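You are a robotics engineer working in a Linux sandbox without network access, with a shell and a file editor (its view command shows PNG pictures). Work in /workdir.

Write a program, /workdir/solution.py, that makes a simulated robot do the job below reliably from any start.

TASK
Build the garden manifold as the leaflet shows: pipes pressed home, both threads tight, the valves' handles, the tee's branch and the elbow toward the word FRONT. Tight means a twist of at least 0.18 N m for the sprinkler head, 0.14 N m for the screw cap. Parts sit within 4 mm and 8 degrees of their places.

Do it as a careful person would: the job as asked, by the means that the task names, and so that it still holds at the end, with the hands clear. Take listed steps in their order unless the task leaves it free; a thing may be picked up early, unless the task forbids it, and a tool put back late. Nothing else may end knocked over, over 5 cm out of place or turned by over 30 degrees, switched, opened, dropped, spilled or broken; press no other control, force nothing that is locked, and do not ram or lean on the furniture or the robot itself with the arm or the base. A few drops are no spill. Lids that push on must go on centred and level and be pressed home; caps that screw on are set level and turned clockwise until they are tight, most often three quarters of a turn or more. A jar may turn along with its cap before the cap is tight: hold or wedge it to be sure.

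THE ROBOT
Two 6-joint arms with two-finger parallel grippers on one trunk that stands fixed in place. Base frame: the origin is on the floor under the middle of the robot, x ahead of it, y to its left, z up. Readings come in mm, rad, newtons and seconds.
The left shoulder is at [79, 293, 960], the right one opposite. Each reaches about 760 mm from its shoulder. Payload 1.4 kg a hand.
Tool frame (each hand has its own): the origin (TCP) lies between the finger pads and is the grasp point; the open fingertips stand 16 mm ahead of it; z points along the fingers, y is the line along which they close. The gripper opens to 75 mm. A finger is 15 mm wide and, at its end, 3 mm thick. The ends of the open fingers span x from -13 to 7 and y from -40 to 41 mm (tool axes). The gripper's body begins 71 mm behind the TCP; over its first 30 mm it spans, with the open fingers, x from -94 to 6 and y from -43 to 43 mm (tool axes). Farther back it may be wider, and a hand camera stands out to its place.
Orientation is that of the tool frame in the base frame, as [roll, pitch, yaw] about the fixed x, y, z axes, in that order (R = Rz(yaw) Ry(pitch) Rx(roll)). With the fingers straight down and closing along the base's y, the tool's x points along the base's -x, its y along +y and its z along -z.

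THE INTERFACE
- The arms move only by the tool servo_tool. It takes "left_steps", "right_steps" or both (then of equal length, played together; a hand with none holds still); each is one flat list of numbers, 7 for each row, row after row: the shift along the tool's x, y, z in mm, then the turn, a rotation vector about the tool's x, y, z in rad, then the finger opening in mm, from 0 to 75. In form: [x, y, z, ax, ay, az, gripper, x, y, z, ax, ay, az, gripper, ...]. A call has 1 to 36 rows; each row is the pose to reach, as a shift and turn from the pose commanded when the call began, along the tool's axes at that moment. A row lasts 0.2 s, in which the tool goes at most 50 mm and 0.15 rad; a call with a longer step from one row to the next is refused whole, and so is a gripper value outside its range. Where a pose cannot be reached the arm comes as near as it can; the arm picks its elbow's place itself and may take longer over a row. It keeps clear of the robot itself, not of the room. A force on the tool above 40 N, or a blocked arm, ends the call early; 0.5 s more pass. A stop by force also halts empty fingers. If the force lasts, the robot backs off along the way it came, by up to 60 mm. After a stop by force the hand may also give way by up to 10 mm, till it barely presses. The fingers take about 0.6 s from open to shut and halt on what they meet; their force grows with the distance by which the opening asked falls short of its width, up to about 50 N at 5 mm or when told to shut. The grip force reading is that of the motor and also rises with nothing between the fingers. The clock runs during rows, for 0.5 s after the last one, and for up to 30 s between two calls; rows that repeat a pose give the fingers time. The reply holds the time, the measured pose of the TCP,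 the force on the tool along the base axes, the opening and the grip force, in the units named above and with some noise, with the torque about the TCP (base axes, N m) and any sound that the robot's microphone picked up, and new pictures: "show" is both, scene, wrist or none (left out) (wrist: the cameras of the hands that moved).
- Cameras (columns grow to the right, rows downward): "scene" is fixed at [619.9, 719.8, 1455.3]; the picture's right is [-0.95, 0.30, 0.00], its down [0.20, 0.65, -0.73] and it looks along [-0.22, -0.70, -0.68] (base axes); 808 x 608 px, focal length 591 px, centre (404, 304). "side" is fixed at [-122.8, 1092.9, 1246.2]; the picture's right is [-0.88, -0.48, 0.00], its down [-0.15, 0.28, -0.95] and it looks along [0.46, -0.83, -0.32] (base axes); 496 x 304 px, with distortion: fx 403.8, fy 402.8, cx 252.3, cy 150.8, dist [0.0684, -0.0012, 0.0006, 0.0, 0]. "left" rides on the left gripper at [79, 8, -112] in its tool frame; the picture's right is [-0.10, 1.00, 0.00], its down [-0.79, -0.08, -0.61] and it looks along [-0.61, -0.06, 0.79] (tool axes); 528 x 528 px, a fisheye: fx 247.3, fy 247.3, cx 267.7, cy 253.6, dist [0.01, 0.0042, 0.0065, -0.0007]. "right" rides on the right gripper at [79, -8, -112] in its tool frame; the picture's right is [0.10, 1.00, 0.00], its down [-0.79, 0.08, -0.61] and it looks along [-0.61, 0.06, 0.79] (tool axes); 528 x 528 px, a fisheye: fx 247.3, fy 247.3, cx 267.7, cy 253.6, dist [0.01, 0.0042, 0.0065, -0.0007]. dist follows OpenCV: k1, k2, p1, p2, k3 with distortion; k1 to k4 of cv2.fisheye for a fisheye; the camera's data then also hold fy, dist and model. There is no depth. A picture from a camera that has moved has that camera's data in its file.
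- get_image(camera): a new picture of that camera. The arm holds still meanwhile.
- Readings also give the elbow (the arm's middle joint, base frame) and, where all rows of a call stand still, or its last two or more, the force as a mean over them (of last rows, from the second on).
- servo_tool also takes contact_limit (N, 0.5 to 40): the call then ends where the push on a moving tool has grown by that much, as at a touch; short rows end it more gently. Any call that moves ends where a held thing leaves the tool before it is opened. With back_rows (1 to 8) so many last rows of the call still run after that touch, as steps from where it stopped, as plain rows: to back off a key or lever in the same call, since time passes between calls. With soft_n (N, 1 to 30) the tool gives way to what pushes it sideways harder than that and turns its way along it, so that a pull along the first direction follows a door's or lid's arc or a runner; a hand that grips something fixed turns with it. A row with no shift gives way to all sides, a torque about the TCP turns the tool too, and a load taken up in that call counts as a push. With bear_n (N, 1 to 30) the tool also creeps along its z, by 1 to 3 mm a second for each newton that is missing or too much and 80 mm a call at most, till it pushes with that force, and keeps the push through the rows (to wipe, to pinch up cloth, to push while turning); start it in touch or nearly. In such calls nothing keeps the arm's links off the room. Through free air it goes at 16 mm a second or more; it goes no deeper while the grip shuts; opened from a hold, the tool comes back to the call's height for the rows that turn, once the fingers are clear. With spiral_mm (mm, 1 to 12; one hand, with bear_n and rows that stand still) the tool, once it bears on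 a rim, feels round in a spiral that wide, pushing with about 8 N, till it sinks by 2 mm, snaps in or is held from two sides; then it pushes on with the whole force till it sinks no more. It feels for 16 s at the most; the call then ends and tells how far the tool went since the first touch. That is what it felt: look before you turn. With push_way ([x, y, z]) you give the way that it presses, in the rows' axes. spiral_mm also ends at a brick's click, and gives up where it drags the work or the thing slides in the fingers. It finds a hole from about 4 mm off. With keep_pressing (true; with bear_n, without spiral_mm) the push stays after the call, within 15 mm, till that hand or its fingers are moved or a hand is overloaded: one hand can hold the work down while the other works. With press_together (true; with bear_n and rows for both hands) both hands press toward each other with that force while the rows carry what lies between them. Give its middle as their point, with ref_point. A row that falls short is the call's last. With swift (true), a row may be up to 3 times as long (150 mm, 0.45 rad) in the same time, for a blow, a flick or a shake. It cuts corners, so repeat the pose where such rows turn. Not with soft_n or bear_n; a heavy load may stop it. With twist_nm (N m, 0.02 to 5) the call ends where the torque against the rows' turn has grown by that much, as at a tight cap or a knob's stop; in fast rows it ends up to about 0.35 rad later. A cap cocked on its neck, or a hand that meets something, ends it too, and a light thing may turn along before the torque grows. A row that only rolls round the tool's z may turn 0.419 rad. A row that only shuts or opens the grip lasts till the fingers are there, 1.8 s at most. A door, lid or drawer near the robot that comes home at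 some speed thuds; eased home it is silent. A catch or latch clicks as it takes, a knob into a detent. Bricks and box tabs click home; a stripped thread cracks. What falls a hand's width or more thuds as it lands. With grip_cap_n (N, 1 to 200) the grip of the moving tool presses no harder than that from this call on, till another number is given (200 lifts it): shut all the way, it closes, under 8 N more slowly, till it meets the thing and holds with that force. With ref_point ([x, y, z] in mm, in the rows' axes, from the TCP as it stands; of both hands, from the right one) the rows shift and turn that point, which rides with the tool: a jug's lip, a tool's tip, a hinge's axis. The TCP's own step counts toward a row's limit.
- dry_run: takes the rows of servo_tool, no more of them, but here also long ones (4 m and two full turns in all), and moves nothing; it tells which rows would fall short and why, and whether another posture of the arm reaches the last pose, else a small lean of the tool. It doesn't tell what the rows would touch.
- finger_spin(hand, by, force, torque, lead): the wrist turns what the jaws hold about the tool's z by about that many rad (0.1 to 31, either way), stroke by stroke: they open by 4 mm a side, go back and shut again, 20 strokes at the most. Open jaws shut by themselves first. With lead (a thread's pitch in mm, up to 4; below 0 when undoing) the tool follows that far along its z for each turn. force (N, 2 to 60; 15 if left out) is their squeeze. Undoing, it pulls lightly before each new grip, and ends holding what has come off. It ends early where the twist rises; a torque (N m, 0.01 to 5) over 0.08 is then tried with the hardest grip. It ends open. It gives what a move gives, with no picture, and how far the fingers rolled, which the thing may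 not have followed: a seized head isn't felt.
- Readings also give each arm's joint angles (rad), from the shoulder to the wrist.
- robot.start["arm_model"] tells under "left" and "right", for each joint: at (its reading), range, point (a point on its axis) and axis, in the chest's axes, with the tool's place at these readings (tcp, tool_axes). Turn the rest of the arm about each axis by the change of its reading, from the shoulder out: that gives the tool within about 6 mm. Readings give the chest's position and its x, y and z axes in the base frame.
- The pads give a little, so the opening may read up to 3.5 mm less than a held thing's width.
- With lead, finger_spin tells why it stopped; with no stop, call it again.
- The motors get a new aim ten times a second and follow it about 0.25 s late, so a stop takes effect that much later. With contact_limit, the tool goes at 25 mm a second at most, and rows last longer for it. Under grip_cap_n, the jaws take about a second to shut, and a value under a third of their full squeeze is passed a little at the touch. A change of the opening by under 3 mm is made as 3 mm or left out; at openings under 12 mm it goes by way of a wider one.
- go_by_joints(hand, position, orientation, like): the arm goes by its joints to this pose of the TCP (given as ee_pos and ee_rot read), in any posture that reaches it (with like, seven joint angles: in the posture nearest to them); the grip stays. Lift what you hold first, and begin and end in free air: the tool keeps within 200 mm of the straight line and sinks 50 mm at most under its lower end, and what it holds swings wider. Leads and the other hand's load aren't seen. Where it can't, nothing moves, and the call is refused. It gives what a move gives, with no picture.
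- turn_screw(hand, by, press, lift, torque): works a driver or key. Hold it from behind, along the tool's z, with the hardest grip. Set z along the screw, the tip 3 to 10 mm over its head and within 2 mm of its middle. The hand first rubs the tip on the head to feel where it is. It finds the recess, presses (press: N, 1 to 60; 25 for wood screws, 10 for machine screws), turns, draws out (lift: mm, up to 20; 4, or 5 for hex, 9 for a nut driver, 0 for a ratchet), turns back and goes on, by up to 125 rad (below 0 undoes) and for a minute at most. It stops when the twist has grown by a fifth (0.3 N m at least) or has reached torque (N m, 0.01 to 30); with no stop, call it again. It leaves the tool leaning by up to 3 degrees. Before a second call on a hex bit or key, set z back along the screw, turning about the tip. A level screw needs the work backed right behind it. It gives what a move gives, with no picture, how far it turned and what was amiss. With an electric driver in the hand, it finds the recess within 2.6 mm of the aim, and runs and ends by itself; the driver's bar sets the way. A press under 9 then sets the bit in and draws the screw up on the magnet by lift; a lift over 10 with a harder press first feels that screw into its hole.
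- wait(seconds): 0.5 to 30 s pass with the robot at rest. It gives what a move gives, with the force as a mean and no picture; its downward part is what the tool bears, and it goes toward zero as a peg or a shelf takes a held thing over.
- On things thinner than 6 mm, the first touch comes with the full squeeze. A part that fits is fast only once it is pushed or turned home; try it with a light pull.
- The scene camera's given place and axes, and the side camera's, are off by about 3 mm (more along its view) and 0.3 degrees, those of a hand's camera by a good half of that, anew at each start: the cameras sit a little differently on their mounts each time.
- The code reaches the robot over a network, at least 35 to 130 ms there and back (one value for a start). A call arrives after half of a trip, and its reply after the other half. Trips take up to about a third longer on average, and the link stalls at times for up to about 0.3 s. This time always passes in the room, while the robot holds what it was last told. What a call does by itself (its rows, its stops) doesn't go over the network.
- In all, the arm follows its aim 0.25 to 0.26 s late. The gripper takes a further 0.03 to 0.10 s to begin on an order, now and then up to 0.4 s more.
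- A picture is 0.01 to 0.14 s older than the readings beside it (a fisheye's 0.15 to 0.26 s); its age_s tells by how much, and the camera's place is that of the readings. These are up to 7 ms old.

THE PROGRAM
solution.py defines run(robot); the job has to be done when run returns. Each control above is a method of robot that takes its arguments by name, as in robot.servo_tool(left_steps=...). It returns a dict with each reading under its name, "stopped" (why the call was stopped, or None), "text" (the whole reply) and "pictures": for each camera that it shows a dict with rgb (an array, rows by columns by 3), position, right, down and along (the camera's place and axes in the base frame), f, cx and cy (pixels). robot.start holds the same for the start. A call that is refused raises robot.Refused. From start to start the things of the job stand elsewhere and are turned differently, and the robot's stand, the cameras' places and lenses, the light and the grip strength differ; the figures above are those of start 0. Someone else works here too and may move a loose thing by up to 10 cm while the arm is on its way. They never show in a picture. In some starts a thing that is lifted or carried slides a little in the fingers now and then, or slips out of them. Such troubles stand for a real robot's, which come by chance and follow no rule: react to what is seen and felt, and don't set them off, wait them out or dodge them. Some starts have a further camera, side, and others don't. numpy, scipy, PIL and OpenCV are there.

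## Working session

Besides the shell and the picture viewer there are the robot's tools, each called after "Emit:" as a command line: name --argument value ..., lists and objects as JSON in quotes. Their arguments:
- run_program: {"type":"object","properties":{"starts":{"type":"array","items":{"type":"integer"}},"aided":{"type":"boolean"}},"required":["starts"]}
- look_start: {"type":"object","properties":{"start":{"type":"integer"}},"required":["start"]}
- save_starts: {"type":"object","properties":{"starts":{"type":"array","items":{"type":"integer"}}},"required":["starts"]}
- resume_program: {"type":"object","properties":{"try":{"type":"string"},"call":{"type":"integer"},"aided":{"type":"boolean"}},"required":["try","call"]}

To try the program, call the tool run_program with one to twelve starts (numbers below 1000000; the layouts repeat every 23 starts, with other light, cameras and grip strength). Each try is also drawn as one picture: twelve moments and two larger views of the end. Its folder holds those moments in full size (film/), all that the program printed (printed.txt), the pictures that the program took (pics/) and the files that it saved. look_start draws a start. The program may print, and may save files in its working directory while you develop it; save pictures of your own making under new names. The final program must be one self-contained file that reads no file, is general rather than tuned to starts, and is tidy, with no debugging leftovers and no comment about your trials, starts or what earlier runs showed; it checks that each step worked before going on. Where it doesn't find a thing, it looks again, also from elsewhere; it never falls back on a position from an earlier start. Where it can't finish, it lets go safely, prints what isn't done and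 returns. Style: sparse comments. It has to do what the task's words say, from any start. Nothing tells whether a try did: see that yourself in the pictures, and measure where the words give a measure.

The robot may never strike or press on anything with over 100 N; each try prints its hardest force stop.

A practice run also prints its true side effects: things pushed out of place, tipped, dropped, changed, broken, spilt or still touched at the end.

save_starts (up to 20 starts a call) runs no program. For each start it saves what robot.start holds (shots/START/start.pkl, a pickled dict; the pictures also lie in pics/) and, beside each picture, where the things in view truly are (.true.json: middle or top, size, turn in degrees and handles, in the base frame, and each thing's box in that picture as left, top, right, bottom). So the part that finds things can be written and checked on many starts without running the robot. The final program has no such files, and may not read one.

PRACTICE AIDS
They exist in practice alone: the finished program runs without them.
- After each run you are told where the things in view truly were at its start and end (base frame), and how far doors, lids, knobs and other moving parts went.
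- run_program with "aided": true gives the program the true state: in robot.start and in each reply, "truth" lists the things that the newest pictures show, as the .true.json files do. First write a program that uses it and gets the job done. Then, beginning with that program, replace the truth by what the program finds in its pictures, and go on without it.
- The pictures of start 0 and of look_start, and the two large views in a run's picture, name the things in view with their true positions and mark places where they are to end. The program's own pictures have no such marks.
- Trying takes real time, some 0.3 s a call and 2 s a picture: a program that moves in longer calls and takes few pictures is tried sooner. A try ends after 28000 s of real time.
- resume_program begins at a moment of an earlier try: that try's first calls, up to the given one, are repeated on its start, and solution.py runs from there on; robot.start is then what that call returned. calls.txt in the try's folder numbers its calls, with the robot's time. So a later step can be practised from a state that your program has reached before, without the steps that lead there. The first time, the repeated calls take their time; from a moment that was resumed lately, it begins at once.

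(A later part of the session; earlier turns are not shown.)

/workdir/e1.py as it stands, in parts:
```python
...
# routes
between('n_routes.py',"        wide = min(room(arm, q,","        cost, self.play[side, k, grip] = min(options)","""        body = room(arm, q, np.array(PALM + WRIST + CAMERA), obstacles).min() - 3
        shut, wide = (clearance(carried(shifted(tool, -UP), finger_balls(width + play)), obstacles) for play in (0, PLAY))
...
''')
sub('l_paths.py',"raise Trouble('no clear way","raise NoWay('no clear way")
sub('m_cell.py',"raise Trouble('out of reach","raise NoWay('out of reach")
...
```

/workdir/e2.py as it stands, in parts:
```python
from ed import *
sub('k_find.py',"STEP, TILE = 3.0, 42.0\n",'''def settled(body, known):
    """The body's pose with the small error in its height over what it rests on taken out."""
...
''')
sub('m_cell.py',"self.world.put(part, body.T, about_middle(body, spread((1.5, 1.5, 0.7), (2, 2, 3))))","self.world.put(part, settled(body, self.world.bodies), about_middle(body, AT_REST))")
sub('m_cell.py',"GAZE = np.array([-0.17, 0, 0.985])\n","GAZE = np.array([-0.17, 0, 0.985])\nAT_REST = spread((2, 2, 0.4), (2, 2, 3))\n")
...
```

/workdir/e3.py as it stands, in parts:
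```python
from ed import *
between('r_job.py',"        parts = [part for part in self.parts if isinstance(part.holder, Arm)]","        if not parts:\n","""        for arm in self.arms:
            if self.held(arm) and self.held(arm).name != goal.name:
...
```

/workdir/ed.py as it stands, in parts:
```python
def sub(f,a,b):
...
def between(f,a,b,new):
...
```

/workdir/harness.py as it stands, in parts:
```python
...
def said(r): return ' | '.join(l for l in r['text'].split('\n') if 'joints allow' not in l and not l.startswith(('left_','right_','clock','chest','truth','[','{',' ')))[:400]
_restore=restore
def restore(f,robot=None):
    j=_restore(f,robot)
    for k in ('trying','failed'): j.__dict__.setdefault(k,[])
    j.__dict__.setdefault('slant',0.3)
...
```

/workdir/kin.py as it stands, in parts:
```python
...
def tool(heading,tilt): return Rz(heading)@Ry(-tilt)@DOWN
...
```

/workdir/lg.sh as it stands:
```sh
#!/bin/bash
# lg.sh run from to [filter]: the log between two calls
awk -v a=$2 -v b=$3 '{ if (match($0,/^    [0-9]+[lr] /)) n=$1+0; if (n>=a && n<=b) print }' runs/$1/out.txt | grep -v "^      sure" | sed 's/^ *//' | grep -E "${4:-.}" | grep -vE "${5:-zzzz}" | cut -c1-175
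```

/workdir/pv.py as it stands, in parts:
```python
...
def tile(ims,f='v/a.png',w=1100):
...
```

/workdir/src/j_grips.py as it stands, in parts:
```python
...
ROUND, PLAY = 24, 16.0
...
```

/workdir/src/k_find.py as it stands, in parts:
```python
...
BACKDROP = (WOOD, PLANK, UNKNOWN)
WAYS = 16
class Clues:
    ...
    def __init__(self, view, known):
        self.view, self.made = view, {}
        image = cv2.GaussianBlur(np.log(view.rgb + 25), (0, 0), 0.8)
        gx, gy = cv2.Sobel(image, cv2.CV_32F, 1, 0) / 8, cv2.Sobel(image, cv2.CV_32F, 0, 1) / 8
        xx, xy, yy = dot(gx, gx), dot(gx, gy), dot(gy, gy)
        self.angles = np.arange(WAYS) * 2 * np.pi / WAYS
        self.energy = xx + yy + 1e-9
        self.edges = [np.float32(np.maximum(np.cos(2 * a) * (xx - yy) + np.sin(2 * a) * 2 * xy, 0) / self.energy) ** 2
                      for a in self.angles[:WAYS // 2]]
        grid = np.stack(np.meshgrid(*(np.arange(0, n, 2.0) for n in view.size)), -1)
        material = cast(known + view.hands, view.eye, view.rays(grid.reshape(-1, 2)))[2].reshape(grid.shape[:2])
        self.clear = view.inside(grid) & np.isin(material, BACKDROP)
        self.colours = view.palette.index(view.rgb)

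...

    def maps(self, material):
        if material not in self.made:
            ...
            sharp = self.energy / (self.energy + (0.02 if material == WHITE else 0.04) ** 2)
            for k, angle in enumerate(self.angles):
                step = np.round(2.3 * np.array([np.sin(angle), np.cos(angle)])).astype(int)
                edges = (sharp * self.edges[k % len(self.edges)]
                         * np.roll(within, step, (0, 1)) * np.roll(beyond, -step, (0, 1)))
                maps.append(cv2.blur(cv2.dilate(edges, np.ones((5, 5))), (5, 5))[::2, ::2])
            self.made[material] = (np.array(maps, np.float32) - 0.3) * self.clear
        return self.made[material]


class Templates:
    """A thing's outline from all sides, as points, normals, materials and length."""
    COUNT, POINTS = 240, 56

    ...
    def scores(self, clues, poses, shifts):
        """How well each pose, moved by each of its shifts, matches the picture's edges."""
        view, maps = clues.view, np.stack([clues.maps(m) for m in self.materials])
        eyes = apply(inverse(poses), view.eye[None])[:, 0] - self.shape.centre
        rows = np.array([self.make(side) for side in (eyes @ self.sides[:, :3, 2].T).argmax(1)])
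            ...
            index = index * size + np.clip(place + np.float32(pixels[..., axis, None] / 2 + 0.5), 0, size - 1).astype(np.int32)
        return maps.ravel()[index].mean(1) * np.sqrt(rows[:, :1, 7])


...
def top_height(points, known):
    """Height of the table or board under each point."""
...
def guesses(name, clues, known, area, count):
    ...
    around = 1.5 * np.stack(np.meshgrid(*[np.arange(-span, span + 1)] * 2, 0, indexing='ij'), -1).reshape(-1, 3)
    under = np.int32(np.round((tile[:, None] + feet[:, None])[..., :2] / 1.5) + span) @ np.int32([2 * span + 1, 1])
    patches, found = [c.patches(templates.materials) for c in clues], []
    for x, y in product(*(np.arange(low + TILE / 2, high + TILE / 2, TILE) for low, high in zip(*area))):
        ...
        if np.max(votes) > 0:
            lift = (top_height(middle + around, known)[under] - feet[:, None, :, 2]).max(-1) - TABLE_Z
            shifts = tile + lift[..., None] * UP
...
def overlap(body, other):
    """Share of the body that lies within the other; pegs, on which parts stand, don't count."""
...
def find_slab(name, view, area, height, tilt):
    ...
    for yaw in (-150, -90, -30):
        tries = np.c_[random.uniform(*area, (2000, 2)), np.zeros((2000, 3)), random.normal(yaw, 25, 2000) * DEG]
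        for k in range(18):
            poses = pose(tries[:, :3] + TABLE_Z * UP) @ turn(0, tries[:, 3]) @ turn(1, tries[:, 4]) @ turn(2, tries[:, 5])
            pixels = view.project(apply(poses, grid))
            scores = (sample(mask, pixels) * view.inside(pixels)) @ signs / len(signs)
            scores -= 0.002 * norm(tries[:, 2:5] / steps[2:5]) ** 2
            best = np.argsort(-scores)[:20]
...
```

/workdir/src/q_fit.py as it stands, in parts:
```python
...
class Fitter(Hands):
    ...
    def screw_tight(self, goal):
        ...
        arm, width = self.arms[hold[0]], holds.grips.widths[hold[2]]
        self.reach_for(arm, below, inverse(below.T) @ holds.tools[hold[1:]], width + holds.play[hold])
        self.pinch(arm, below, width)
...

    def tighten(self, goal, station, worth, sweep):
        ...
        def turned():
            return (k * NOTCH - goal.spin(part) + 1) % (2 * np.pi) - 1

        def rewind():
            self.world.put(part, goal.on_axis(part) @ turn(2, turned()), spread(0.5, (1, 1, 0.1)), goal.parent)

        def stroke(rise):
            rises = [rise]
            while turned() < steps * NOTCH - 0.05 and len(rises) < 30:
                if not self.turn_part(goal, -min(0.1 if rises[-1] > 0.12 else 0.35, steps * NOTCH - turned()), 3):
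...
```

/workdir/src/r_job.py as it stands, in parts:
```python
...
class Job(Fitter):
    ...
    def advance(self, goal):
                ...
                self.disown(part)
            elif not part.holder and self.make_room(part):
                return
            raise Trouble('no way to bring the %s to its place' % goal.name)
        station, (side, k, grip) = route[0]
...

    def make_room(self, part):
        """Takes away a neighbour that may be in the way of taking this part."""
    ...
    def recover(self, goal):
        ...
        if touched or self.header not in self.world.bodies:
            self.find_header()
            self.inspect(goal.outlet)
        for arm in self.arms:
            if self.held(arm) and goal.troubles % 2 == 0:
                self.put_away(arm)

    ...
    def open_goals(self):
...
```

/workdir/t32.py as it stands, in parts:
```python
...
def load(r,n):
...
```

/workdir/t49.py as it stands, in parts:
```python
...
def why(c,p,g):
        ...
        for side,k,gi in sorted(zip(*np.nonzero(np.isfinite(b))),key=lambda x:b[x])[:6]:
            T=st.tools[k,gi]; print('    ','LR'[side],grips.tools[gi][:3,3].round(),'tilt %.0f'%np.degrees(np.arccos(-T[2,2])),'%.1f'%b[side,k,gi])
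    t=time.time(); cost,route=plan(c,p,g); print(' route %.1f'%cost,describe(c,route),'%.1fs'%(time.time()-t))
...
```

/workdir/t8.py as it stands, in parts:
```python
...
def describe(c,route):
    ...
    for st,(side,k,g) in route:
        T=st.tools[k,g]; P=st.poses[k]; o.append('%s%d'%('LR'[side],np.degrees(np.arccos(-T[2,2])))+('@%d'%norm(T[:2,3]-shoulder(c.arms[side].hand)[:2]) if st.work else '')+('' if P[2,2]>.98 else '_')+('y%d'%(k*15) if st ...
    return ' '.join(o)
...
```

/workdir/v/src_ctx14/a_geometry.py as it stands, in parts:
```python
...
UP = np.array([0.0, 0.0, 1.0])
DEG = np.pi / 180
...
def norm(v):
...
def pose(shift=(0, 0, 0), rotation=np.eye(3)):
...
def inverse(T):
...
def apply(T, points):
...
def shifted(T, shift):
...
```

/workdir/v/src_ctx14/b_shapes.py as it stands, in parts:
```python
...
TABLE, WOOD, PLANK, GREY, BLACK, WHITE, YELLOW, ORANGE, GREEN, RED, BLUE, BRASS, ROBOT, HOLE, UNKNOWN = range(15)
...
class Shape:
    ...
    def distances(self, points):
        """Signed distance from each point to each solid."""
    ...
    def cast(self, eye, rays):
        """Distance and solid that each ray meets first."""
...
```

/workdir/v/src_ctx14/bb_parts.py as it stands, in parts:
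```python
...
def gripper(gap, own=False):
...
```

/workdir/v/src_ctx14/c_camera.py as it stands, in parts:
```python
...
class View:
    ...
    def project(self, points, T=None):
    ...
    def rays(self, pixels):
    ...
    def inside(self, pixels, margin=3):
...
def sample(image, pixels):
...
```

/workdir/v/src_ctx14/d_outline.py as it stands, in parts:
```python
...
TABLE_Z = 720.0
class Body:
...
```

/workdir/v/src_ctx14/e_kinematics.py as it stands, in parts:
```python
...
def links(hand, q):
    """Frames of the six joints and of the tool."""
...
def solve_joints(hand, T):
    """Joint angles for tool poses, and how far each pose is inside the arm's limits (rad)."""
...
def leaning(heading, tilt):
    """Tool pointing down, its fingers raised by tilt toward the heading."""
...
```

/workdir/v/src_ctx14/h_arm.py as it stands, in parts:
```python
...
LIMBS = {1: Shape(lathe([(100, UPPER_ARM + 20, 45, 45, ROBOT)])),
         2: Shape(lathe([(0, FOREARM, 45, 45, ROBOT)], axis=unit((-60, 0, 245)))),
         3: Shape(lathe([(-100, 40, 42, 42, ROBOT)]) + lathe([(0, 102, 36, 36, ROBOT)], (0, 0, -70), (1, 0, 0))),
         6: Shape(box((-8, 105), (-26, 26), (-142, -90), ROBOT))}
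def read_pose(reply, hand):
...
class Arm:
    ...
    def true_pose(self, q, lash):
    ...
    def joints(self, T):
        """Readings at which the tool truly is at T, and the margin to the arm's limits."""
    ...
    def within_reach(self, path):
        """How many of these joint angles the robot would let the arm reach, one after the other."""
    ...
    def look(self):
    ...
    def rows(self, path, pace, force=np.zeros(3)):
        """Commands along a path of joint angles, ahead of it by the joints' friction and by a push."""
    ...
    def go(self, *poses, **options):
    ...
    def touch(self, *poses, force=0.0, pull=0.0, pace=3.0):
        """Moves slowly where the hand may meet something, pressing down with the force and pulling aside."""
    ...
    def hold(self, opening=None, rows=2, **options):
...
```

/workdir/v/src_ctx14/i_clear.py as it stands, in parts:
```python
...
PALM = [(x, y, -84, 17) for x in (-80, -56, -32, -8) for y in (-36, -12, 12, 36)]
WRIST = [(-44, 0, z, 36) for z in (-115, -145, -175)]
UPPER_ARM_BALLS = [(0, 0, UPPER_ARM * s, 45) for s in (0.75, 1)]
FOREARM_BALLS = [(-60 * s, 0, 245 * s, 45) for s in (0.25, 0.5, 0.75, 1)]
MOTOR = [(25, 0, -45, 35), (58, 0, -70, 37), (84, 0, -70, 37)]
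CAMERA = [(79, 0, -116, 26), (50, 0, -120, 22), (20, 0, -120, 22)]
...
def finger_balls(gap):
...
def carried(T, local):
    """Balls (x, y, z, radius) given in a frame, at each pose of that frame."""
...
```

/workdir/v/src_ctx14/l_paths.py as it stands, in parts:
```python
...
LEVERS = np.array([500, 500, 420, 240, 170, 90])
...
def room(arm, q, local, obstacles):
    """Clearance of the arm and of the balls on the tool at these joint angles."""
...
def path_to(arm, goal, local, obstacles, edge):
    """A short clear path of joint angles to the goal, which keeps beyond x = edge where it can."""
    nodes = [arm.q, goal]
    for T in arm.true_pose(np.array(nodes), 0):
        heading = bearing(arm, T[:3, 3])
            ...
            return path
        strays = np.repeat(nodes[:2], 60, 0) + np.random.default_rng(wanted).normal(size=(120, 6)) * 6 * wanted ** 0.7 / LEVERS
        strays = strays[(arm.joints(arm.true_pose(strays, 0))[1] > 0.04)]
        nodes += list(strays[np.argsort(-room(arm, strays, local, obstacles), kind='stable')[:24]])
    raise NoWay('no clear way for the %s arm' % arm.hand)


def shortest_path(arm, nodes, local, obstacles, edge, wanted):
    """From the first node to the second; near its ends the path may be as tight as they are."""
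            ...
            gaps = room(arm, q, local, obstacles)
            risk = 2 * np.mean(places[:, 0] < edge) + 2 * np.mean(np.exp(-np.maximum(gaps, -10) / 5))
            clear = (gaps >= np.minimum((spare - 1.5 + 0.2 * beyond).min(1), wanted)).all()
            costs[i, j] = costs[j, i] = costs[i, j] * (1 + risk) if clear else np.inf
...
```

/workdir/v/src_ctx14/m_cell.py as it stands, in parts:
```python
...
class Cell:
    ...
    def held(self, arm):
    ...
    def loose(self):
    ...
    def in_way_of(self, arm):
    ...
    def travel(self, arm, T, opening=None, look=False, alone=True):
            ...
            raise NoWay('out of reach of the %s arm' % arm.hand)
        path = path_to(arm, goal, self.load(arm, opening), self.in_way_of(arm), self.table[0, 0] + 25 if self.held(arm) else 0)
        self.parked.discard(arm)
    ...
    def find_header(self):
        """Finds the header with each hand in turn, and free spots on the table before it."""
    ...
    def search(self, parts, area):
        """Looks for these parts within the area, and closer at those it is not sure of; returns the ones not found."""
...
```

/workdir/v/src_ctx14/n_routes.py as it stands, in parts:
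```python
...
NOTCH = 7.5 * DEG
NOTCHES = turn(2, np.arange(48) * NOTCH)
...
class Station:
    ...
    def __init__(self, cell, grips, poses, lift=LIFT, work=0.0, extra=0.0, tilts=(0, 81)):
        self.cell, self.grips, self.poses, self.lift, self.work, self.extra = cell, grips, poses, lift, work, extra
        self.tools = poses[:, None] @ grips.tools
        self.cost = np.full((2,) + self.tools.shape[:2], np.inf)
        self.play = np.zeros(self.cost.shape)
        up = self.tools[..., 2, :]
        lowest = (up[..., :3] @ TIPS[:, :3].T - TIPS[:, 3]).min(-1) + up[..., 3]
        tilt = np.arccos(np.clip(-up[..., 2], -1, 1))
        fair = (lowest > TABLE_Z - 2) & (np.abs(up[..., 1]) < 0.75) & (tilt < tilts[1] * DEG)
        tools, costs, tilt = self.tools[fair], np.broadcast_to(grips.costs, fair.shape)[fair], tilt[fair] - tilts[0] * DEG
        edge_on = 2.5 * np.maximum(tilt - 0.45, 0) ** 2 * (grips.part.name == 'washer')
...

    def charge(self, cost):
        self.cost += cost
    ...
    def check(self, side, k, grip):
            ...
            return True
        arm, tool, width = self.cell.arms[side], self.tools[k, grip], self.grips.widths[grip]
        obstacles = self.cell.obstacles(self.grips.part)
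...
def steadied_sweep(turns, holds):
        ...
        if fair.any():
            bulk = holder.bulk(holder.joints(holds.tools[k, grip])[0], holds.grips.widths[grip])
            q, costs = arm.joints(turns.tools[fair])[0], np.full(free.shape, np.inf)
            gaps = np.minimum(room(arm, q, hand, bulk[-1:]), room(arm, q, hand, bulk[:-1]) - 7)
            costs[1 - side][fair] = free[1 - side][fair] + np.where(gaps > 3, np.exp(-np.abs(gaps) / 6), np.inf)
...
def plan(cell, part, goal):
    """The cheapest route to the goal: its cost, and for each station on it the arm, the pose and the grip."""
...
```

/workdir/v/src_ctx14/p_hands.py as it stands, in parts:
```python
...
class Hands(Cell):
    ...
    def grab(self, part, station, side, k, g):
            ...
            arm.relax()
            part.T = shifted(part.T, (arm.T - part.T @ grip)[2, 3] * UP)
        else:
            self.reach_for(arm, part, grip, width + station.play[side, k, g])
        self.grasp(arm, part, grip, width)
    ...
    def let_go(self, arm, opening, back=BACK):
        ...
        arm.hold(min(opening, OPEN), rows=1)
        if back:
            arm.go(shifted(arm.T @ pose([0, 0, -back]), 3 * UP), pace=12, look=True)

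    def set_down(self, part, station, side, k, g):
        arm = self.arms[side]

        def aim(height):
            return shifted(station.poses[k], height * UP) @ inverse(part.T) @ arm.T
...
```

```bash
cd /workdir; cat > q.py <<'EOF'
from t32 import *
import re
names=['upper','fore','wrist','camera','gripper']
for d in sorted(glob.glob('runs/0[23]*')):
    try: log=pickle.load(open(d+'/tape.pkl','rb'))
    except Exception: continue
    last={}; done=0
    for n in sorted(log):
        r=log[n][2]
        if isinstance(r,str): continue
        if log[n][0]!='dry_run': last.update(r)
        m=re.search(r'(left|right) hand out of reach.*would meet ([a-z ]+)',r['text'])
        if m and log[n][0]!='dry_run' and done<3:
            done+=1; h=m[1]; o='right' if h=='left' else 'left'; q,qo=[solve_joints(x,read_pose(last,x))[0] for x in (h,o)]; F,Fo=links(h,q),links(o,qo)
            bulk=[Body('a',s,Fo[k]) for k,s in [*LIMBS.items(),(6,gripper(round(last[o+'_finger_gap'])))]]
            sets={'fing':carried(F[6],finger_balls(last[h+'_finger_gap'])),'palm':carried(F[6],np.array(PALM)),'wrist':carried(F[6],np.array(WRIST)),'cam':carried(F[6],np.array(CAMERA)),'upper':carried(F[1],np.array(UPPER_ARM_BALLS)),'fore':carried(F[2],np.array(FOREARM_BALLS)),'motor':carried(F[3],np.array(MOTOR))}
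            G=sorted((float((b.shape.distances(apply(inverse(b.T),s[:,:3])).min(1)-s[:,3]).min()),a,nm) for a,s in sets.items() for b,nm in zip(bulk,names))
            print(d[5:],n,h,m[2],re.findall(r'short by [\d.]+',r['text']),['%s-%s %.0f'%(a,b,g) for g,a,b in G[:3]])
EOF
python q.py
```

```text
Traceback (most recent call last):
  File "/workdir/q.py", line 8, in <module>
    for n in sorted(log):
             ~~~~~~^^^^^
TypeError: '<' not supported between instances of 'dict' and 'dict'
```

```bash
cd /workdir; sed -i 's/    last={}; done=0/    last={}; done=0\n    if not isinstance(log,dict): continue/' q.py; python q.py
```

```text
027_start46 793 right the other arm ['short by 16.0'] ['fing-wrist -4', 'palm-wrist 18', 'fing-gripper 20']
027_start46 829 right the other arm ['short by 25.0'] ['fing-wrist -1', 'palm-wrist 20', 'fing-gripper 40']
027_start51 155 right the robot ['short by 17.0'] ['upper-upper 506', 'fore-upper 507', 'upper-fore 510']
028_start74 1040 right the other arm ['short by 5.0'] ['motor-gripper -1', 'palm-gripper 20', 'wrist-gripper 30']
028_start74 1041 right the other arm ['short by 11.0'] ['motor-gripper -1', 'palm-gripper 20', 'wrist-gripper 30']
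028_start74 1042 right the other arm ['short by 11.0'] ['motor-gripper -1', 'palm-gripper 20', 'wrist-gripper 29']
028_start80 273 left the other arm ['short by 5.0'] ['motor-gripper -4', 'wrist-gripper 39', 'fore-gripper 68']
028_start80 275 left the other arm ['short by 3.0'] ['motor-gripper -5', 'wrist-gripper 38', 'fore-gripper 67']
028_start80 278 left the other arm ['short by 5.0'] ['motor-gripper -0', 'wrist-gripper 39', 'fore-gripper 71']
029_start103 720 right the robot ['short by 2.0'] ['fing-gripper 29', 'motor-gripper 36', 'palm-gripper 43']
029_start103 721 right the other arm ['short by 8.0'] ['motor-gripper -17', 'palm-gripper 42', 'fore-gripper 51']
029_start106 363 right the robot ['short by 13.0'] ['motor-upper 166', 'fore-upper 202', 'wrist-upper 204']
029_start106 814 right the other arm ['short by 14.0'] ['palm-camera 7', 'motor-fore 17', 'fing-camera 17']
029_start106 819 right the other arm ['short by 16.0'] ['fing-gripper 20', 'palm-camera 26', 'wrist-camera 35']
029_start110 583 right the other arm ['short by 9.0'] ['fing-camera 6', 'fing-gripper 12', 'palm-gripper 29']
029_start112 23 right the robot ['short by 14.0'] ['motor-upper 171', 'fore-upper 212', 'wrist-upper 213']
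029_start112 442 right the other arm ['short by 30.0'] ['upper-wrist -12', 'fore-wrist 32', 'upper-gripper 32']
029_start112 577 right the robot ['short by 1.0'] ['fing-gripper 16', 'motor-gripper 26', 'motor-wrist 30']
029_start114 623 right the other arm ['short by 17.0'] ['motor-fore 10', 'motor-upper 17', 'fing-camera 22']
029_start92 25 right the robot ['short by 6.0'] ['motor-upper 233', 'wrist-upper 273', 'motor-fore 279']
029_start97 545 right the robot ['short by 1.0'] ['fore-upper 435', 'motor-upper 438', 'palm-upper 450']
029_start97 548 right the robot ['short by 2.0'] ['fore-upper 426', 'motor-upper 428', 'wrist-upper 443']
029_start97 549 right the robot ['short by 2.0'] ['fore-upper 426', 'motor-upper 428', 'wrist-upper 444']
031_start124 27 right the robot ['short by 16.0'] ['motor-upper 161', 'fore-upper 201', 'wrist-upper 203']
033_start130 543 left the other arm ['short by 11.0'] ['fing-camera 21', 'palm-camera 41', 'motor-fore 64']
033_start130 560 left the other arm ['short by 8.0'] ['fing-camera 20', 'palm-camera 41', 'motor-fore 65']
033_start130 576 left the other arm ['short by 7.0'] ['fing-camera 21', 'palm-camera 34', 'motor-fore 61']
```

```bash
cd /workdir; cat > q.py <<'EOF'
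from t32 import *
import re
for d,n in (('029_start112',23),('029_start92',25),('031_start124',27),('029_start106',363),('029_start97',545),('027_start51',155)):
    log=pickle.load(open('runs/'+d+'/tape.pkl','rb')); r=log[n][2]; a=log[n][1]; print(d,n,len(a.get('right_steps'))//7,r['right_ee_pos'],r['right_joint angles'],said(r)[:230]); print('    ',[l.strip()[:60] for l in open('runs/'+d+'/out.txt') if re.match(r' +(%d|%d)r'%(n,n+1),l)])
EOF
python q.py
```

```text
029_start112 23 21 [324.7, 31.9, 855.4] [1.166, 0.527, 0.0, 1.843, 0.483, 2.532, 1.204] right hand out of reach, approached as far as the arm can: row 18 (row 18: the arm would meet the robot's body; short by 14.0 mm and 0.035 rad)
     ['24r travel<reach_for g46.9 F(0 0 1) Tz0.00 s59 T(1.8 0.8 -1.']
029_start92 25 20 [326.7, -8.3, 863.8] [1.08, 0.265, 0.0, 2.246, -0.016, 2.363, 0.716] right hand out of reach, approached as far as the arm can: row 17 (row 17: the arm would meet the robot's body; short by 6.0 mm and 0.017 rad)
     ['26r travel<try_view g74.9 F(-1 -1 0) Tz-0.02']
031_start124 27 22 [325.6, 41.1, 860.1] [1.187, 0.553, 0.0, 1.799, 0.504, 2.574, 1.218] right hand out of reach, approached as far as the arm can: row 19 (row 19: the arm would meet the robot's body; short by 16.0 mm and 0.052 rad)
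     ['28r travel<park g75.2 F(1 1 -0) Tz0.01']
029_start106 363 24 [322.0, 23.4, 876.1] [1.173, 0.529, 0.0, 1.744, 0.723, 2.571, 1.377] right hand out of reach, approached as far as the arm can: row 21 (row 21: the arm would meet the robot's body; short by 13.0 mm and 0.035 rad)
     ['364r travel<park g74.8 F(1 0 -0) Tz-0.01']
029_start97 545 18 [284.1, -142.4, 771.4] [0.548, 0.248, 0.0, 2.512, 0.031, 1.501, 0.136] right hand out of reach, approached as far as the arm can: row 11 (row 11: the arm would meet the robot's body; short by 1.0 mm and 0.07 rad)
     ['545r travel<reach_for g46.6 F(-1 -1 0) Tz0.03 s62 T(0.4 -2.2', '546r _go2<reach_for g46.6 F(-0 -0 1) Tz0.02 s68 T(0.3 -2.1 -']
027_start51 155 21 [458.5, -208.8, 801.4] [0.187, 0.466, 0.0, 2.58, -0.96, 1.452, -0.087] right hand out of reach, approached as far as the arm can: row 9 (row 9: the arm would meet the robot's body; short by 17.0 mm and 0.052 rad) | stops so far: 1 | stopped in row 10 (right hand): the arm was blocked (hand on somethi
     ['155r pulse32<press g20.9 F(-4 -1 5) Tz0.00 miss(-27.9 -4.5 -', '156r let_go<leave g36.8 F(-0 -0 1) Tz0.01 miss(-0.3 0.0 -46.']
```

```bash
cd /workdir; ./lg.sh 033_start135 410 499 | cut -c1-150 | grep -vE "park|try_view" | head -80
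```

```text
410l second_look<leave g75.0 F(-2 -1 0) Tz0.03 miss(-0.4 -0.1 -22.9) lean0.8 askew-0.5 s55 T(0.2 1.0 -0.1) t2 y-88.0 |64 T(1.6 0.1 0.7) t0 y-88.0
fitted tee True sure 27 miss (-0.2 -0.0 -22.8) askew -0.5  T(-0.9 0.8 -0.5) t2 y-88.0 |  T(1.6 0.1 0.7) t0 y-88.0
>install #410 t=1015 == washer
>grab #410 t=1015 washer R at(375 -307 737) axis(0.0 0.0 1.0) tilt6 reach306 grip(-0 12 17) cost0.4 play16
>reach_for #410 t=1015 
412r travel<reach_for g19.8 F(1 1 0) Tz-0.01 s48 T(2.3 1.2 -0.9) t0 y-90.0
413r _go2<reach_for g19.8 F(-1 -0 -0) Tz-0.04 s39 T(2.2 1.1 -0.9) t0 y-90.0
414r _go2<close_in g19.8 F(0 0 1) Tz0.01 s27 T(2.1 1.1 -0.9) t0 y-90.0
415r _go2<close_in g19.8 F(-0 0 0) Tz-0.02 s34 T(2.2 1.1 -0.9) t0 y-90.0
416r touch<grab g19.8 F(-1 1 6) Tz0.01
417r touch<relax g19.8 F(0 0 3) Tz0.01
418r pinch<grasp g5.1 F(1 0 2) Tz-0.01
419r pinch<grasp g5.1 F(1 0 2) Tz0.02
420r _go2<take g5.1 F(0 0 -1) Tz-0.03
421r watch<take g5.1 F(-1 -0 -2) Tz0.00 hand(0.6 -11.9 15.8) s71 T(1.7 1.6 -0.1) t1 y-89.0
>set_down #421 t=1051 washer R at(350 -70 720) axis(0.0 0.0 1.0) tilt8 reach359 grip(-2 12 17) cost0.3 play16
422r travel<set_down g5.1 F(1 -1 0) Tz0.00
423r watch<set_down g5.1 F(-0 -1 -1) Tz0.02 hand(0.5 -11.9 15.8) s66 T(2.1 0.8 -0.4) t2 y-46.0
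424r _go2<set_down g5.1 F(-0 1 1) Tz0.00 hand(0.5 -11.9 15.8) s52 T(2.5 0.6 -0.7) t2 y-45.0
425r touch<set_down g5.1 F(-2 -3 6) Tz0.03
426r touch<relax g5.1 F(-2 -0 0) Tz-0.02
427r let_go<set_down g21.1 F(-0 -0 1) Tz-0.04
428r _go2<let_go g21.1 F(-1 0 -0) Tz0.01 s66 T(2.6 0.6 -0.5) t0 y-45.0
>grab #428 t=1068 washer L at(348 -72 720) axis(0.0 0.0 1.0) tilt16 reach464 grip(1 12 17) cost0.5 play16
>reach_for #428 t=1068 
430l travel<reach_for g20.2 F(1 -1 -0) Tz-0.04 s63 T(2.8 0.8 -0.5) t0 y-45.0
431l _go2<reach_for g20.2 F(-1 2 -0) Tz-0.01 s68 T(2.8 1.1 -0.5) t0 y-45.0
432l _go2<close_in g20.2 F(-0 2 0) Tz0.02 s55 T(2.8 1.2 -0.5) t0 y-45.0
433l _go2<close_in g20.2 F(-0 0 0) Tz0.00 s57 T(2.8 1.3 -0.6) t0 y-45.0
434l touch<grab g20.2 F(1 -0 8) Tz0.03
435l touch<relax g20.2 F(1 -0 1) Tz-0.03
436l pinch<grasp g4.0 F(-0 -0 0) Tz-0.01 STOP stopped in row 1 (left hand): the force on the tool passed its limit at 44 N (the readings are from afte
437l pinch<grasp g0.0 F(-1 0 1) Tz-0.02
438l let_go<pinch g20.0 F(-0 1 -0) Tz0.02
439l _go2<let_go g20.0 F(0 -2 -0) Tz0.02 s34 T(0.3 4.3 -0.9) t0 y-32.0
(raised: the fingers missed the washer)
!!TROUBLE grab 439 the fingers missed the washer
>recover #439 t=1094 
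440l recover<install g45.0 F(-0 -1 -1) Tz0.01
441r recover<install g45.1 F(0 -1 -0) Tz0.03
>seek #442 t=1102 
>search 442 ['washer'] [[213.0, -206.0], [483.0, 64.0]]
find washe(346 -68)30
find washe(346 -68)35
searched 5s 448 missing [] washe(346 -68 722)
>grab #448 t=1128 washer L at(346 -68 721) axis(0.1 0.0 1.0) tilt20 reach468 grip(2 12 17) cost0.4 play16
>reach_for #448 t=1128 
450l travel<reach_for g20.0 F(-1 -1 0) Tz0.03 s63 T(2.5 1.5 -1.3) t0 y-32.0
451l _go2<reach_for g20.0 F(-1 1 0) Tz0.01 s63 T(2.5 1.3 -1.3) t0 y-32.0
452l _go2<close_in g20.0 F(-0 1 1) Tz0.02 s55 T(2.6 1.4 -1.3) t0 y-32.0
453l _go2<close_in g20.0 F(-2 2 -0) Tz0.02 s49 T(2.6 1.4 -1.3) t0 y-32.0
454l touch<grab g20.0 F(-1 1 8) Tz0.02
455l touch<relax g20.0 F(1 -0 2) Tz0.00
456l pinch<grasp g0.0 F(-0 0 0) Tz-0.02
457l pinch<grasp g0.0 F(-1 -1 1) Tz0.00
458l let_go<pinch g20.0 F(-2 2 2) Tz0.03
459l _go2<let_go g20.0 F(1 -1 -1) Tz-0.02 s56 T(2.4 -0.2 -1.2) t0 y-17.0
(raised: the fingers missed the washer)
!!TROUBLE grab 459 the fingers missed the washer
>recover #459 t=1157 
460l recover<install g45.0 F(0 -1 -1) Tz0.00
>seek #461 t=1164 
>search 461 ['washer'] [[211.0, -204.0], [481.0, 66.0]]
find washe(346 -70)36
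find washe(346 -70)39
searched 6s 467 missing [] washe(346 -70 722)
>grab #467 t=1190 washer L at(346 -70 721) axis(0.1 0.0 1.0) tilt4 reach477 grip(0 12 17) cost0.5 play16
>reach_for #467 t=1190 
469l travel<reach_for g20.0 F(-0 -0 0) Tz-0.03 s78 T(2.0 1.5 -1.4) t0 y-17.0
470l _go2<reach_for g20.0 F(-0 0 0) Tz-0.01 s73 T(2.0 1.4 -1.4) t0 y-17.0
471l _go2<close_in g20.0 F(-1 1 1) Tz-0.02 s63 T(2.0 1.3 -1.4) t0 y-17.0
472l _go2<close_in g20.0 F(-2 1 -0) Tz0.00 s62 T(2.0 1.2 -1.4) t0 y-17.0
473l touch<grab g19.8 F(-1 2 7) Tz-0.02
474l touch<relax g20.0 F(0 0 1) Tz-0.02
475l pinch<grasp g5.1 F(1 -1 0) Tz0.00
476l pinch<grasp g5.1 F(0 1 1) Tz-0.02
477l _go2<take g5.1 F(0 -0 -1) Tz0.00
478l watch<take g5.1 F(0 0 -0) Tz-0.03 hand(2.0 12.1 13.7) s67 T(3.1 1.0 -3.0) t1 y-22.0
>hook_on #478 t=1220 
479l travel<hook_on g5.1 F(-0 0 0) Tz-0.02 miss(-4.3 0.6 23.5) lean19.7 hand(2.1 12.1 13.7) s72 T(1.1 1.0 -0.7) t20 y13.0 |49 T(1.6 0.1 0.8) t0 y-88.0
```

```bash
cd /workdir; cat > e.py <<'EOF'
from ed import *
# memory
sub('k_find.py',"self.made[material] = (np.array(maps, np.float32) - 0.3) * self.clear","self.made[material] = np.int8(np.round(100 * (np.array(maps) - 0.3) * self.clear))")
sub('k_find.py',"return maps.ravel()[index].mean(1) * np.sqrt(rows[:, :1, 7])","return maps.ravel()[index].mean(1) / 100 * np.sqrt(rows[:, :1, 7])")
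sub('k_find.py',"""        self.edges = [np.float32(np.maximum(np.cos(2 * a) * (xx - yy) + np.sin(2 * a) * 2 * xy, 0) / self.energy) ** 2
                      for a in self.angles[:WAYS // 2]]
""","""        self.cos, self.sin = (xx - yy) / self.energy, 2 * xy / self.energy
""")
sub('k_find.py',"""                edges = (sharp * self.edges[k % len(self.edges)]
                         * np.roll(within, step, (0, 1)) * np.roll(beyond, -step, (0, 1)))
""","""                across = np.maximum(np.float32(np.cos(2 * angle)) * self.cos + np.float32(np.sin(2 * angle)) * self.sin, 0)
                edges = sharp * across ** 2 * np.roll(within, step, (0, 1)) * np.roll(beyond, -step, (0, 1))
""")
sub('k_find.py',"for k, angle in enumerate(self.angles):","for angle in np.arange(WAYS) * 2 * np.pi / WAYS:")
sub('k_find.py',"        self.angles = np.arange(WAYS) * 2 * np.pi / WAYS\n","")
sub('n_routes.py',"""        self.tools = poses[:, None] @ grips.tools
        self.cost = np.full((2,) + self.tools.shape[:2], np.inf)
        self.play = np.zeros(self.cost.shape)
        up = self.tools[..., 2, :]
""","""        self.cost = np.full((2, len(poses), len(grips.tools)), np.inf, np.float32)
        self.play = np.zeros(self.cost.shape, np.int8)
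        up = np.swapaxes(poses[:, 2] @ grips.tools, 0, 1)
""")
sub('n_routes.py',"tools, costs, tilt = self.tools[fair], np.broadcast_to","tools, costs, tilt = self.tool(*np.nonzero(fair)), np.broadcast_to")
sub('n_routes.py',"""    def charge(self, cost):""","""    def tool(self, k, grip):
        return self.poses[k] @ self.grips.tools[grip]

    def charge(self, cost):""")
sub('n_routes.py',"self.tools[k, grip], self.grips","self.tool(k, grip), self.grips")
sub('n_routes.py',"holds.tools[k, grip]","holds.tool(k, grip)")
sub('n_routes.py',"turns.tools[fair]","turns.tool(*np.nonzero(fair))")
sub('n_routes.py',"room(arm, q, hand, bulk[:-1]) - 7)","room(arm, q, hand, bulk[:-1]) - 7 - 2 * min(len(holds.cell.failed), 5))")
sub('q_fit.py',"holds.tools[hold[1:]]","holds.tool(*hold[1:])")
# paths
sub('l_paths.py',"""    nodes = [arm.q, goal]
""","""    nodes = [arm.q, goal] + [q - [0, lift, 0, 0, 0, 0] for q in (arm.q, goal) for lift in (0.1, 0.25)]
""")
sub('l_paths.py',"""        strays = np.repeat(nodes[:2], 60, 0) + np.random.default_rng(wanted).normal(size=(120, 6)) * 6 * wanted ** 0.7 / LEVERS
        strays = strays[(arm.joints(arm.true_pose(strays, 0))[1] > 0.04)]
        nodes += list(strays[np.argsort(-room(arm, strays, local, obstacles), kind='stable')[:24]])
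""","""        for end in nodes[:2]:
            strays = end + np.random.default_rng(wanted).normal(size=(80, 6)) * 6 * wanted ** 0.7 / LEVERS
            strays = strays[arm.joints(arm.true_pose(strays, 0))[1] > 0.04]
            nodes += list(strays[np.argsort(-room(arm, strays, local, obstacles), kind='stable')[:12]])
""")
sub('l_paths.py','''"""A short clear path of joint angles to the goal, which keeps beyond x = edge where it can."""''','''"""A short clear path of joint angles to the goal; given the table's edge, it keeps low and beyond that."""''')
sub('l_paths.py',"""            risk = 2 * np.mean(places[:, 0] < edge) + 2 * np.mean(np.exp(-np.maximum(gaps, -10) / 5))
""","""            risk = 2 * np.mean(np.exp(-np.maximum(gaps, -10) / 5))
            if edge:
                risk += np.mean(2 * (places[:, 0] < edge) + ((places[:, 2] - TABLE_Z) / 170) ** 2)
""")
sub('m_cell.py',"self.table[0, 0] + 25 if self.held(arm) else 0)","self.held(arm) and self.table[0, 0] + 25)")
sub('p_hands.py',"""        if back:
            arm.go(shifted(arm.T @ pose([0, 0, -back]), 3 * UP), pace=12, look=True)
""","""        if back:
            ends = shifted(arm.T @ pose(-np.outer((1, 0.7, 0.4, 0), back * UP)), 3 * UP)
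            try:
                arm.go(ends[np.argmax(arm.joints(ends)[1] > 0.03)], pace=12, look=True)
            except NoWay:
                arm.look()
""")
sub('p_hands.py',"""            part.T = shifted(part.T, (arm.T - part.T @ grip)[2, 3] * UP)
""","""            part.T = shifted(part.T, (arm.T - part.T @ grip)[2, 3] * UP)
            arm.touch(shifted(arm.T, -UP), force=2)
""")
# tighten from the middle of the sweep
sub('q_fit.py',"""        rewind()
        self.reach_for(arm, part, grip, width + PLAY)
        ahead = arm.joints(part.T @ NOTCHES[-np.arange(1, steps + 3)] @ grip)[0]
        steps, rise = min(steps, arm.within_reach(ahead) - 1), 0.0
        if steps < 2:
""","""        def leeway(count, way):
            return min(count, arm.within_reach(arm.joints(part.T @ NOTCHES[way * np.arange(1, count + 2)] @ grip)[0]) - 1)

        # the hand sets to in the middle of its sweep, from where the robot can tell how far it gets either way
        k -= steps // 2
        rewind()
        self.reach_for(arm, part, grip, width + PLAY)
        back, ahead = leeway(steps // 2, 1), leeway(steps - steps // 2, -1)
        k, steps, rise = k + back, back + ahead, 0.0
        if steps < 2:
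""")
sub('q_fit.py',"return (k * NOTCH - goal.spin(part) + 1) % (2 * np.pi) - 1","return (k * NOTCH - goal.spin(part) + 1) % (2 * np.pi) - 1")
# false finds
sub('r_job.py',"""            elif not part.holder and self.make_room(part):
                return
""","""            elif not part.holder:
                if goal.troubles % 2 and self.make_room(part):
                    return
                self.mislay(part)
""")
sub('r_job.py',"""        self.find_header()
        for name in sorted""","""        self.find_header()
        for part in self.loose():
            if overlap(part, self.header) > 0.1:
                self.mislay(part)
        for name in sorted""")
EOF
python e.py; ./mk.sh; sed -i 's/st\.tools\[k,g\]/st.tool(k,g)/; s/st\.tools\[k,gi\]/st.tool(k,gi)/' t8.py t49.py; cat > q.py <<'EOF'
from t32 import *
import resource
c=load('033_start135',541); arm=c.arms[0]
T=pose([270,450,1030])@leaning(0,10*DEG); goal,m=arm.joints(T); local=c.load(arm); obs=c.in_way_of(arm)
print(arm.true_pose(path_to(arm,goal,local,obs,0),0)[:,:3,3])
c=load('033_start135',575); arm=c.arms[0]; g=c.open_goals()[0]; p=c.held(arm); cost,route=plan(c,p,g); st,(side,k,gi)=route[0]; T=shifted(st.tool(k,gi),42*UP)
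print(arm.T[:3,3],arm.true_pose(path_to(arm,arm.joints(T)[0],c.load(arm),c.in_way_of(arm),c.table[0,0]+25),0)[:,:3,3])
c=load('033_start144',319); p=next(p for p in c.parts if p.name=='adaptor'); print(overlap(p,c.header), resource.getrusage(0).ru_maxrss//1000)
EOF
python q.py
```

```text
[[ 491.02  198.03 1028.11]
 [ 263.28  445.45 1058.74]
 [ 269.99  449.99 1030.01]]Traceback (most recent call last):
  File "/workdir/q.py", line 7, in <module>
    print(arm.T[:3,3],arm.true_pose(path_to(arm,arm.joints(T)[0],c.load(arm),c.in_way_of(arm),c.table[0,0]+25),0)[:,:3,3])
                                    ~~~~~~~^^^^^^^^^^^^^^^^^^^^^^^^^^^^^^^^^^^^^^^^^^^^^^^^^^^^^^^^^^^^^^^^^^^
  File "/workdir/src/l_paths.py", line 38, in path_to
    raise NoWay('no clear way for the %s arm' % arm.hand)
dev.NoWay: no clear way for the left arm
```

```bash
cd /workdir; cat > e.py <<'EOF'
from ed import *
between('l_paths.py','def shortest_path',None,'''def shortest_path(arm, nodes, local, obstacles, edge, wanted):
    """From the first node to the second; near its ends the path may be as tight as they are."""
    stops, spare = arm.true_pose(nodes, 0)[:, :3, 3], room(arm, nodes, local, obstacles)
    lengths, tried = norm((nodes[:, None] - nodes) * LEVERS), set()
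    falls = (stops[:, 0] < edge) + ((stops[:, 2] - TABLE_Z) / 250) ** 2 if edge else np.zeros(len(nodes))
    costs = (lengths + 30) * (1 + falls[:, None] + falls)
    blocked = spare < min(wanted, spare[:2].min() - 1.5)
    costs[blocked] = costs[:, blocked] = np.inf
    while len(tried) < 1600:
        total, before = dijkstra(costs, indices=1, return_predecessors=True)
        if np.isinf(total[0]):
            return None
        route = [0]
        while route[-1] != 1:
            route.append(before[route[-1]])
        untried = [(i, j) for i, j in zip(route, route[1:]) if (i, j) not in tried]
        if not untried:
            return nodes[route[1:]]
        for i, j in untried:
            q = np.linspace(nodes[i], nodes[j], int(lengths[i, j] / 14) + 3)[1:]
            beyond = np.maximum(norm(arm.true_pose(q, 0)[:, None, :3, 3] - stops[:2]) - 75, 0)
            gaps = room(arm, q, local, obstacles)
            clear = (gaps >= np.minimum((spare[:2] - 1.5 + 0.2 * beyond).min(1), wanted)).all()
            risk = 2 * np.mean(np.exp(-np.maximum(gaps, -10) / 5))
            costs[i, j] = costs[j, i] = costs[i, j] * (1 + risk) if clear else np.inf
            tried |= {(i, j), (j, i)}
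''')
EOF
python e.py; ./mk.sh; time python q.py
```

```text
[[ 491.02  198.03 1028.11]
 [ 263.28  445.45 1058.74]
 [ 269.99  449.99 1030.01]]
[434.02 358.02 809.14] [[460.62 362.38 902.95]
 [498.54   8.94 978.94]
 [498.55   8.93 973.93]]
0.7785234899328859 428
real	0m3.522s
user	0m5.393s
sys	0m0.267s
```

```bash
cd /workdir; cat > q.py <<'EOF'
import tracemalloc
src=open('t54.py').read(); a,b=src.split('j=Job(R())')
exec(a); tracemalloc.start()
peaks={}
def meas(owner,name):
    f=owner[name] if isinstance(owner,dict) else getattr(owner,name)
    def g(*a,**k):
        c0=tracemalloc.get_traced_memory()[0]; tracemalloc.reset_peak(); t=time.process_time(); r=f(*a,**k); c,p=tracemalloc.get_traced_memory(); o=peaks.setdefault(name,[0,0,0,0]); o[0]=max(o[0],(p-c0)>>20); o[1]=max(o[1],p>>20); o[2]+=time.process_time()-t; o[3]+=1; return r
    owner.__setitem__(name,g) if isinstance(owner,dict) else setattr(owner,name,g)
for n in ('find_slab','guesses','refine','evidence','path_to','resting_stations'): meas(globals(),n)
for c,n in ((World,'observe'),(Arm,'take_in'),(Clues,'__init__')): meas(c,n)
exec('j=Job(R())'+b); print(len(j.spots)); print({k:np.round(v).tolist() for k,v in peaks.items()}); print(tracemalloc.get_traced_memory()[0]>>20)
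EOF
python q.py 033_start144 | grep -v screw.,
```

```text
import peak 99 now ['51', '48'] cpu 1
job peak 119 now ['61', '51'] cpu 1
boards peak 269 now ['121', '54'] cpu 10
search peak 369 now ['215', '55'] cpu 154
header peak 369 now ['232', '55'] cpu 161
rest screw cap peak 369 now ['232', '55'] cpu 162
rest elbow peak 369 now ['233', '55'] cpu 162
5
{'path_to': [5.0, 90.0, 5.0, 27.0], 'take_in': [42.0, 90.0, 1.0, 24.0], 'observe': [18.0, 102.0, 7.0, 28.0], 'refine': [11.0, 186.0, 55.0, 472.0], 'evidence': [19.0, 186.0, 24.0, 489.0], 'find_slab': [22.0, 71.0, 11.0, 6.0], '__init__': [55.0, 201.0, 5.0, 42.0], 'guesses': [77.0, 230.0, 47.0, 18.0], 'resting_stations': [3.0, 52.0, 0.0, 2.0]}
48
```

```bash
cd /workdir; cat > e.py <<'EOF'
from ed import *
sub('k_find.py',"""        material = cast(known + view.hands, view.eye, view.rays(grid.reshape(-1, 2)))[2].reshape(grid.shape[:2])
        self.clear = view.inside(grid) & np.isin(material, BACKDROP)
""","""        material = [cast(known + view.hands, view.eye, view.rays(strip))[2] for strip in np.array_split(grid.reshape(-1, 2), 8)]
        self.clear = view.inside(grid) & np.isin(np.concatenate(material), BACKDROP).reshape(grid.shape[:2])
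""")
between('k_find.py','    def maps(self, material):','\n\nclass Templates','''    def edges(self, material):
        suits = self.suits(material)
        within, beyond, maps = 0.08 + 0.92 * suits ** 0.4, 0.3 + 0.7 * (1 - 0.8 * suits) ** 0.5, []
        sharp = self.energy / (self.energy + (0.02 if material == WHITE else 0.04) ** 2)
        for angle in np.arange(WAYS, dtype=np.float32) * 2 * np.pi / WAYS:
            step = np.round(2.3 * np.array([np.sin(angle), np.cos(angle)])).astype(int)
            across = np.maximum(np.cos(2 * angle) * self.cos + np.sin(2 * angle) * self.sin, 0) ** 2
            edges = sharp * across * np.roll(within, step, (0, 1)) * np.roll(beyond, -step, (0, 1))
            maps.append(cv2.blur(cv2.dilate(edges, np.ones((5, 5))), (5, 5))[::2, ::2] - 0.3)
        return np.int8(np.round(100 * np.array(maps) * self.clear))

    def maps(self, materials):
        if self.made[0] != materials:
            self.made = materials, np.stack([self.edges(material) for material in materials])
        return self.made[1]
''')
sub('k_find.py',"self.view, self.made = view, {}\n        image","self.view, self.made = view, (None, None)\n        image")
sub('k_find.py',"""        view, maps = clues.view, np.stack([clues.maps(m) for m in self.materials])
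""","""        if len(poses) > 60:
            return np.vstack([self.scores(clues, poses[k:k + 60], shifts[k:k + 60]) for k in range(0, len(poses), 60)])
        view, maps = clues.view, clues.maps(self.materials)
""")
sub('k_find.py',"""    under = np.int32(np.round((tile[:, None] + feet[:, None])[..., :2] / 1.5) + span) @ np.int32([2 * span + 1, 1])
""","""    under = np.int32([(np.round((tile[:, None] + foot)[..., :2] / 1.5) + span) @ [2 * span + 1, 1] for foot in feet])
""")
sub('k_find.py',"lift = (top_height(middle + around, known)[under] - feet[:, None, :, 2]).max(-1) - TABLE_Z","lift = (np.float32(top_height(middle + around, known))[under] - np.float32(feet[:, None, :, 2])).max(-1) - TABLE_Z")
sub('k_find.py',"tries = np.c_[random.uniform(*area, (2000, 2)), np.zeros((2000, 3)), random.normal(yaw, 25, 2000) * DEG]","tries = np.c_[random.uniform(*area, (2000, 2)), np.zeros((2000, 3)), random.normal(yaw, 25, 2000) * DEG]")
sub('k_find.py',"""            pixels = view.project(apply(poses, grid))
            scores = (sample(mask, pixels) * view.inside(pixels)) @ signs / len(signs)
""","""            pixels = (view.project(apply(poses[j:j + 100], grid)) for j in range(0, len(poses), 100))
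            scores = np.concatenate([(sample(mask, p) * view.inside(p)) @ signs for p in pixels]) / len(signs)
""")
EOF
python e.py; ./mk.sh; python t54.py 033_start144
```

```text
import peak 99 now ['51', '47'] cpu 1
job peak 119 now ['61', '51'] cpu 1
boards peak 175 now ['121', '53'] cpu 8
search peak 336 now ['210', '55'] cpu 94
[('screw', [493.0, -529.0, 736.0]), ('adapt', [432.0, -237.0, 746.0]), ('blue ', [501.0, -357.0, 767.0]), ('red v', [501.0, -412.0, 767.0]), ('tee', [496.0, -467.0, 768.0]), ('washe', [325.0, -357.0, 739.0]), ('sprin', [348.0, -406.0, 744.0]), ('hose ', [391.0, -394.0, 756.0]), ('elbow', [402.0, -440.0, 756.0]), ('stop ', [341.0, -494.0, 744.0]), ('long ', [462.0, 245.0, 786.0]), ('long ', [495.0, 310.0, 786.0]), ('short', [399.0, 245.0, 769.0]), ('short', [432.0, 309.0, 769.0]), ('stub ', [369.0, 308.0, 760.0]), ('stub ', [336.0, 244.0, 760.0]), ('stub ', [305.0, 307.0, 760.0])]
header peak 336 now ['211', '55'] cpu 100
rest screw cap peak 336 now ['211', '55'] cpu 101
rest elbow peak 336 now ['212', '55'] cpu 102
```

```bash
cd /workdir; python q.py 033_start144 | grep -v screw., | tail -3; env | grep -iE "thread|malloc|omp"; python -c "
import cv2,numpy as np; print(cv2.getNumThreads(), np.__version__, cv2.__version__); np.show_config()" | grep -iE "^[0-9]|openblas conf|name" | head
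```

```text
5
{'path_to': [5.0, 90.0, 6.0, 27.0], 'take_in': [42.0, 90.0, 2.0, 24.0], 'observe': [18.0, 102.0, 13.0, 28.0], 'refine': [11.0, 167.0, 80.0, 472.0], 'evidence': [19.0, 166.0, 35.0, 489.0], 'find_slab': [20.0, 68.0, 12.0, 6.0], '__init__': [25.0, 171.0, 4.0, 42.0], 'guesses': [50.0, 200.0, 72.0, 18.0], 'resting_stations': [3.0, 52.0, 1.0, 2.0]}
48
2 2.3.5 4.12.0
      "name": "gcc",
      "name": "cython",
      "name": "gcc",
      "name": "scipy-openblas",
      "openblas configuration": "OpenBLAS 0.3.30  USE64BITINT DYNAMIC_ARCH NO_AFFINITY Haswell MAX_THREADS=64",
      "name": "scipy-openblas",
      "openblas configuration": "OpenBLAS 0.3.30  USE64BITINT DYNAMIC_ARCH NO_AFFINITY Haswell MAX_THREADS=64",
numpy/__config__.py:155: UserWarning: Install `pyyaml` for better output
  warnings.warn("Install `pyyaml` for better output", stacklevel=1)
```

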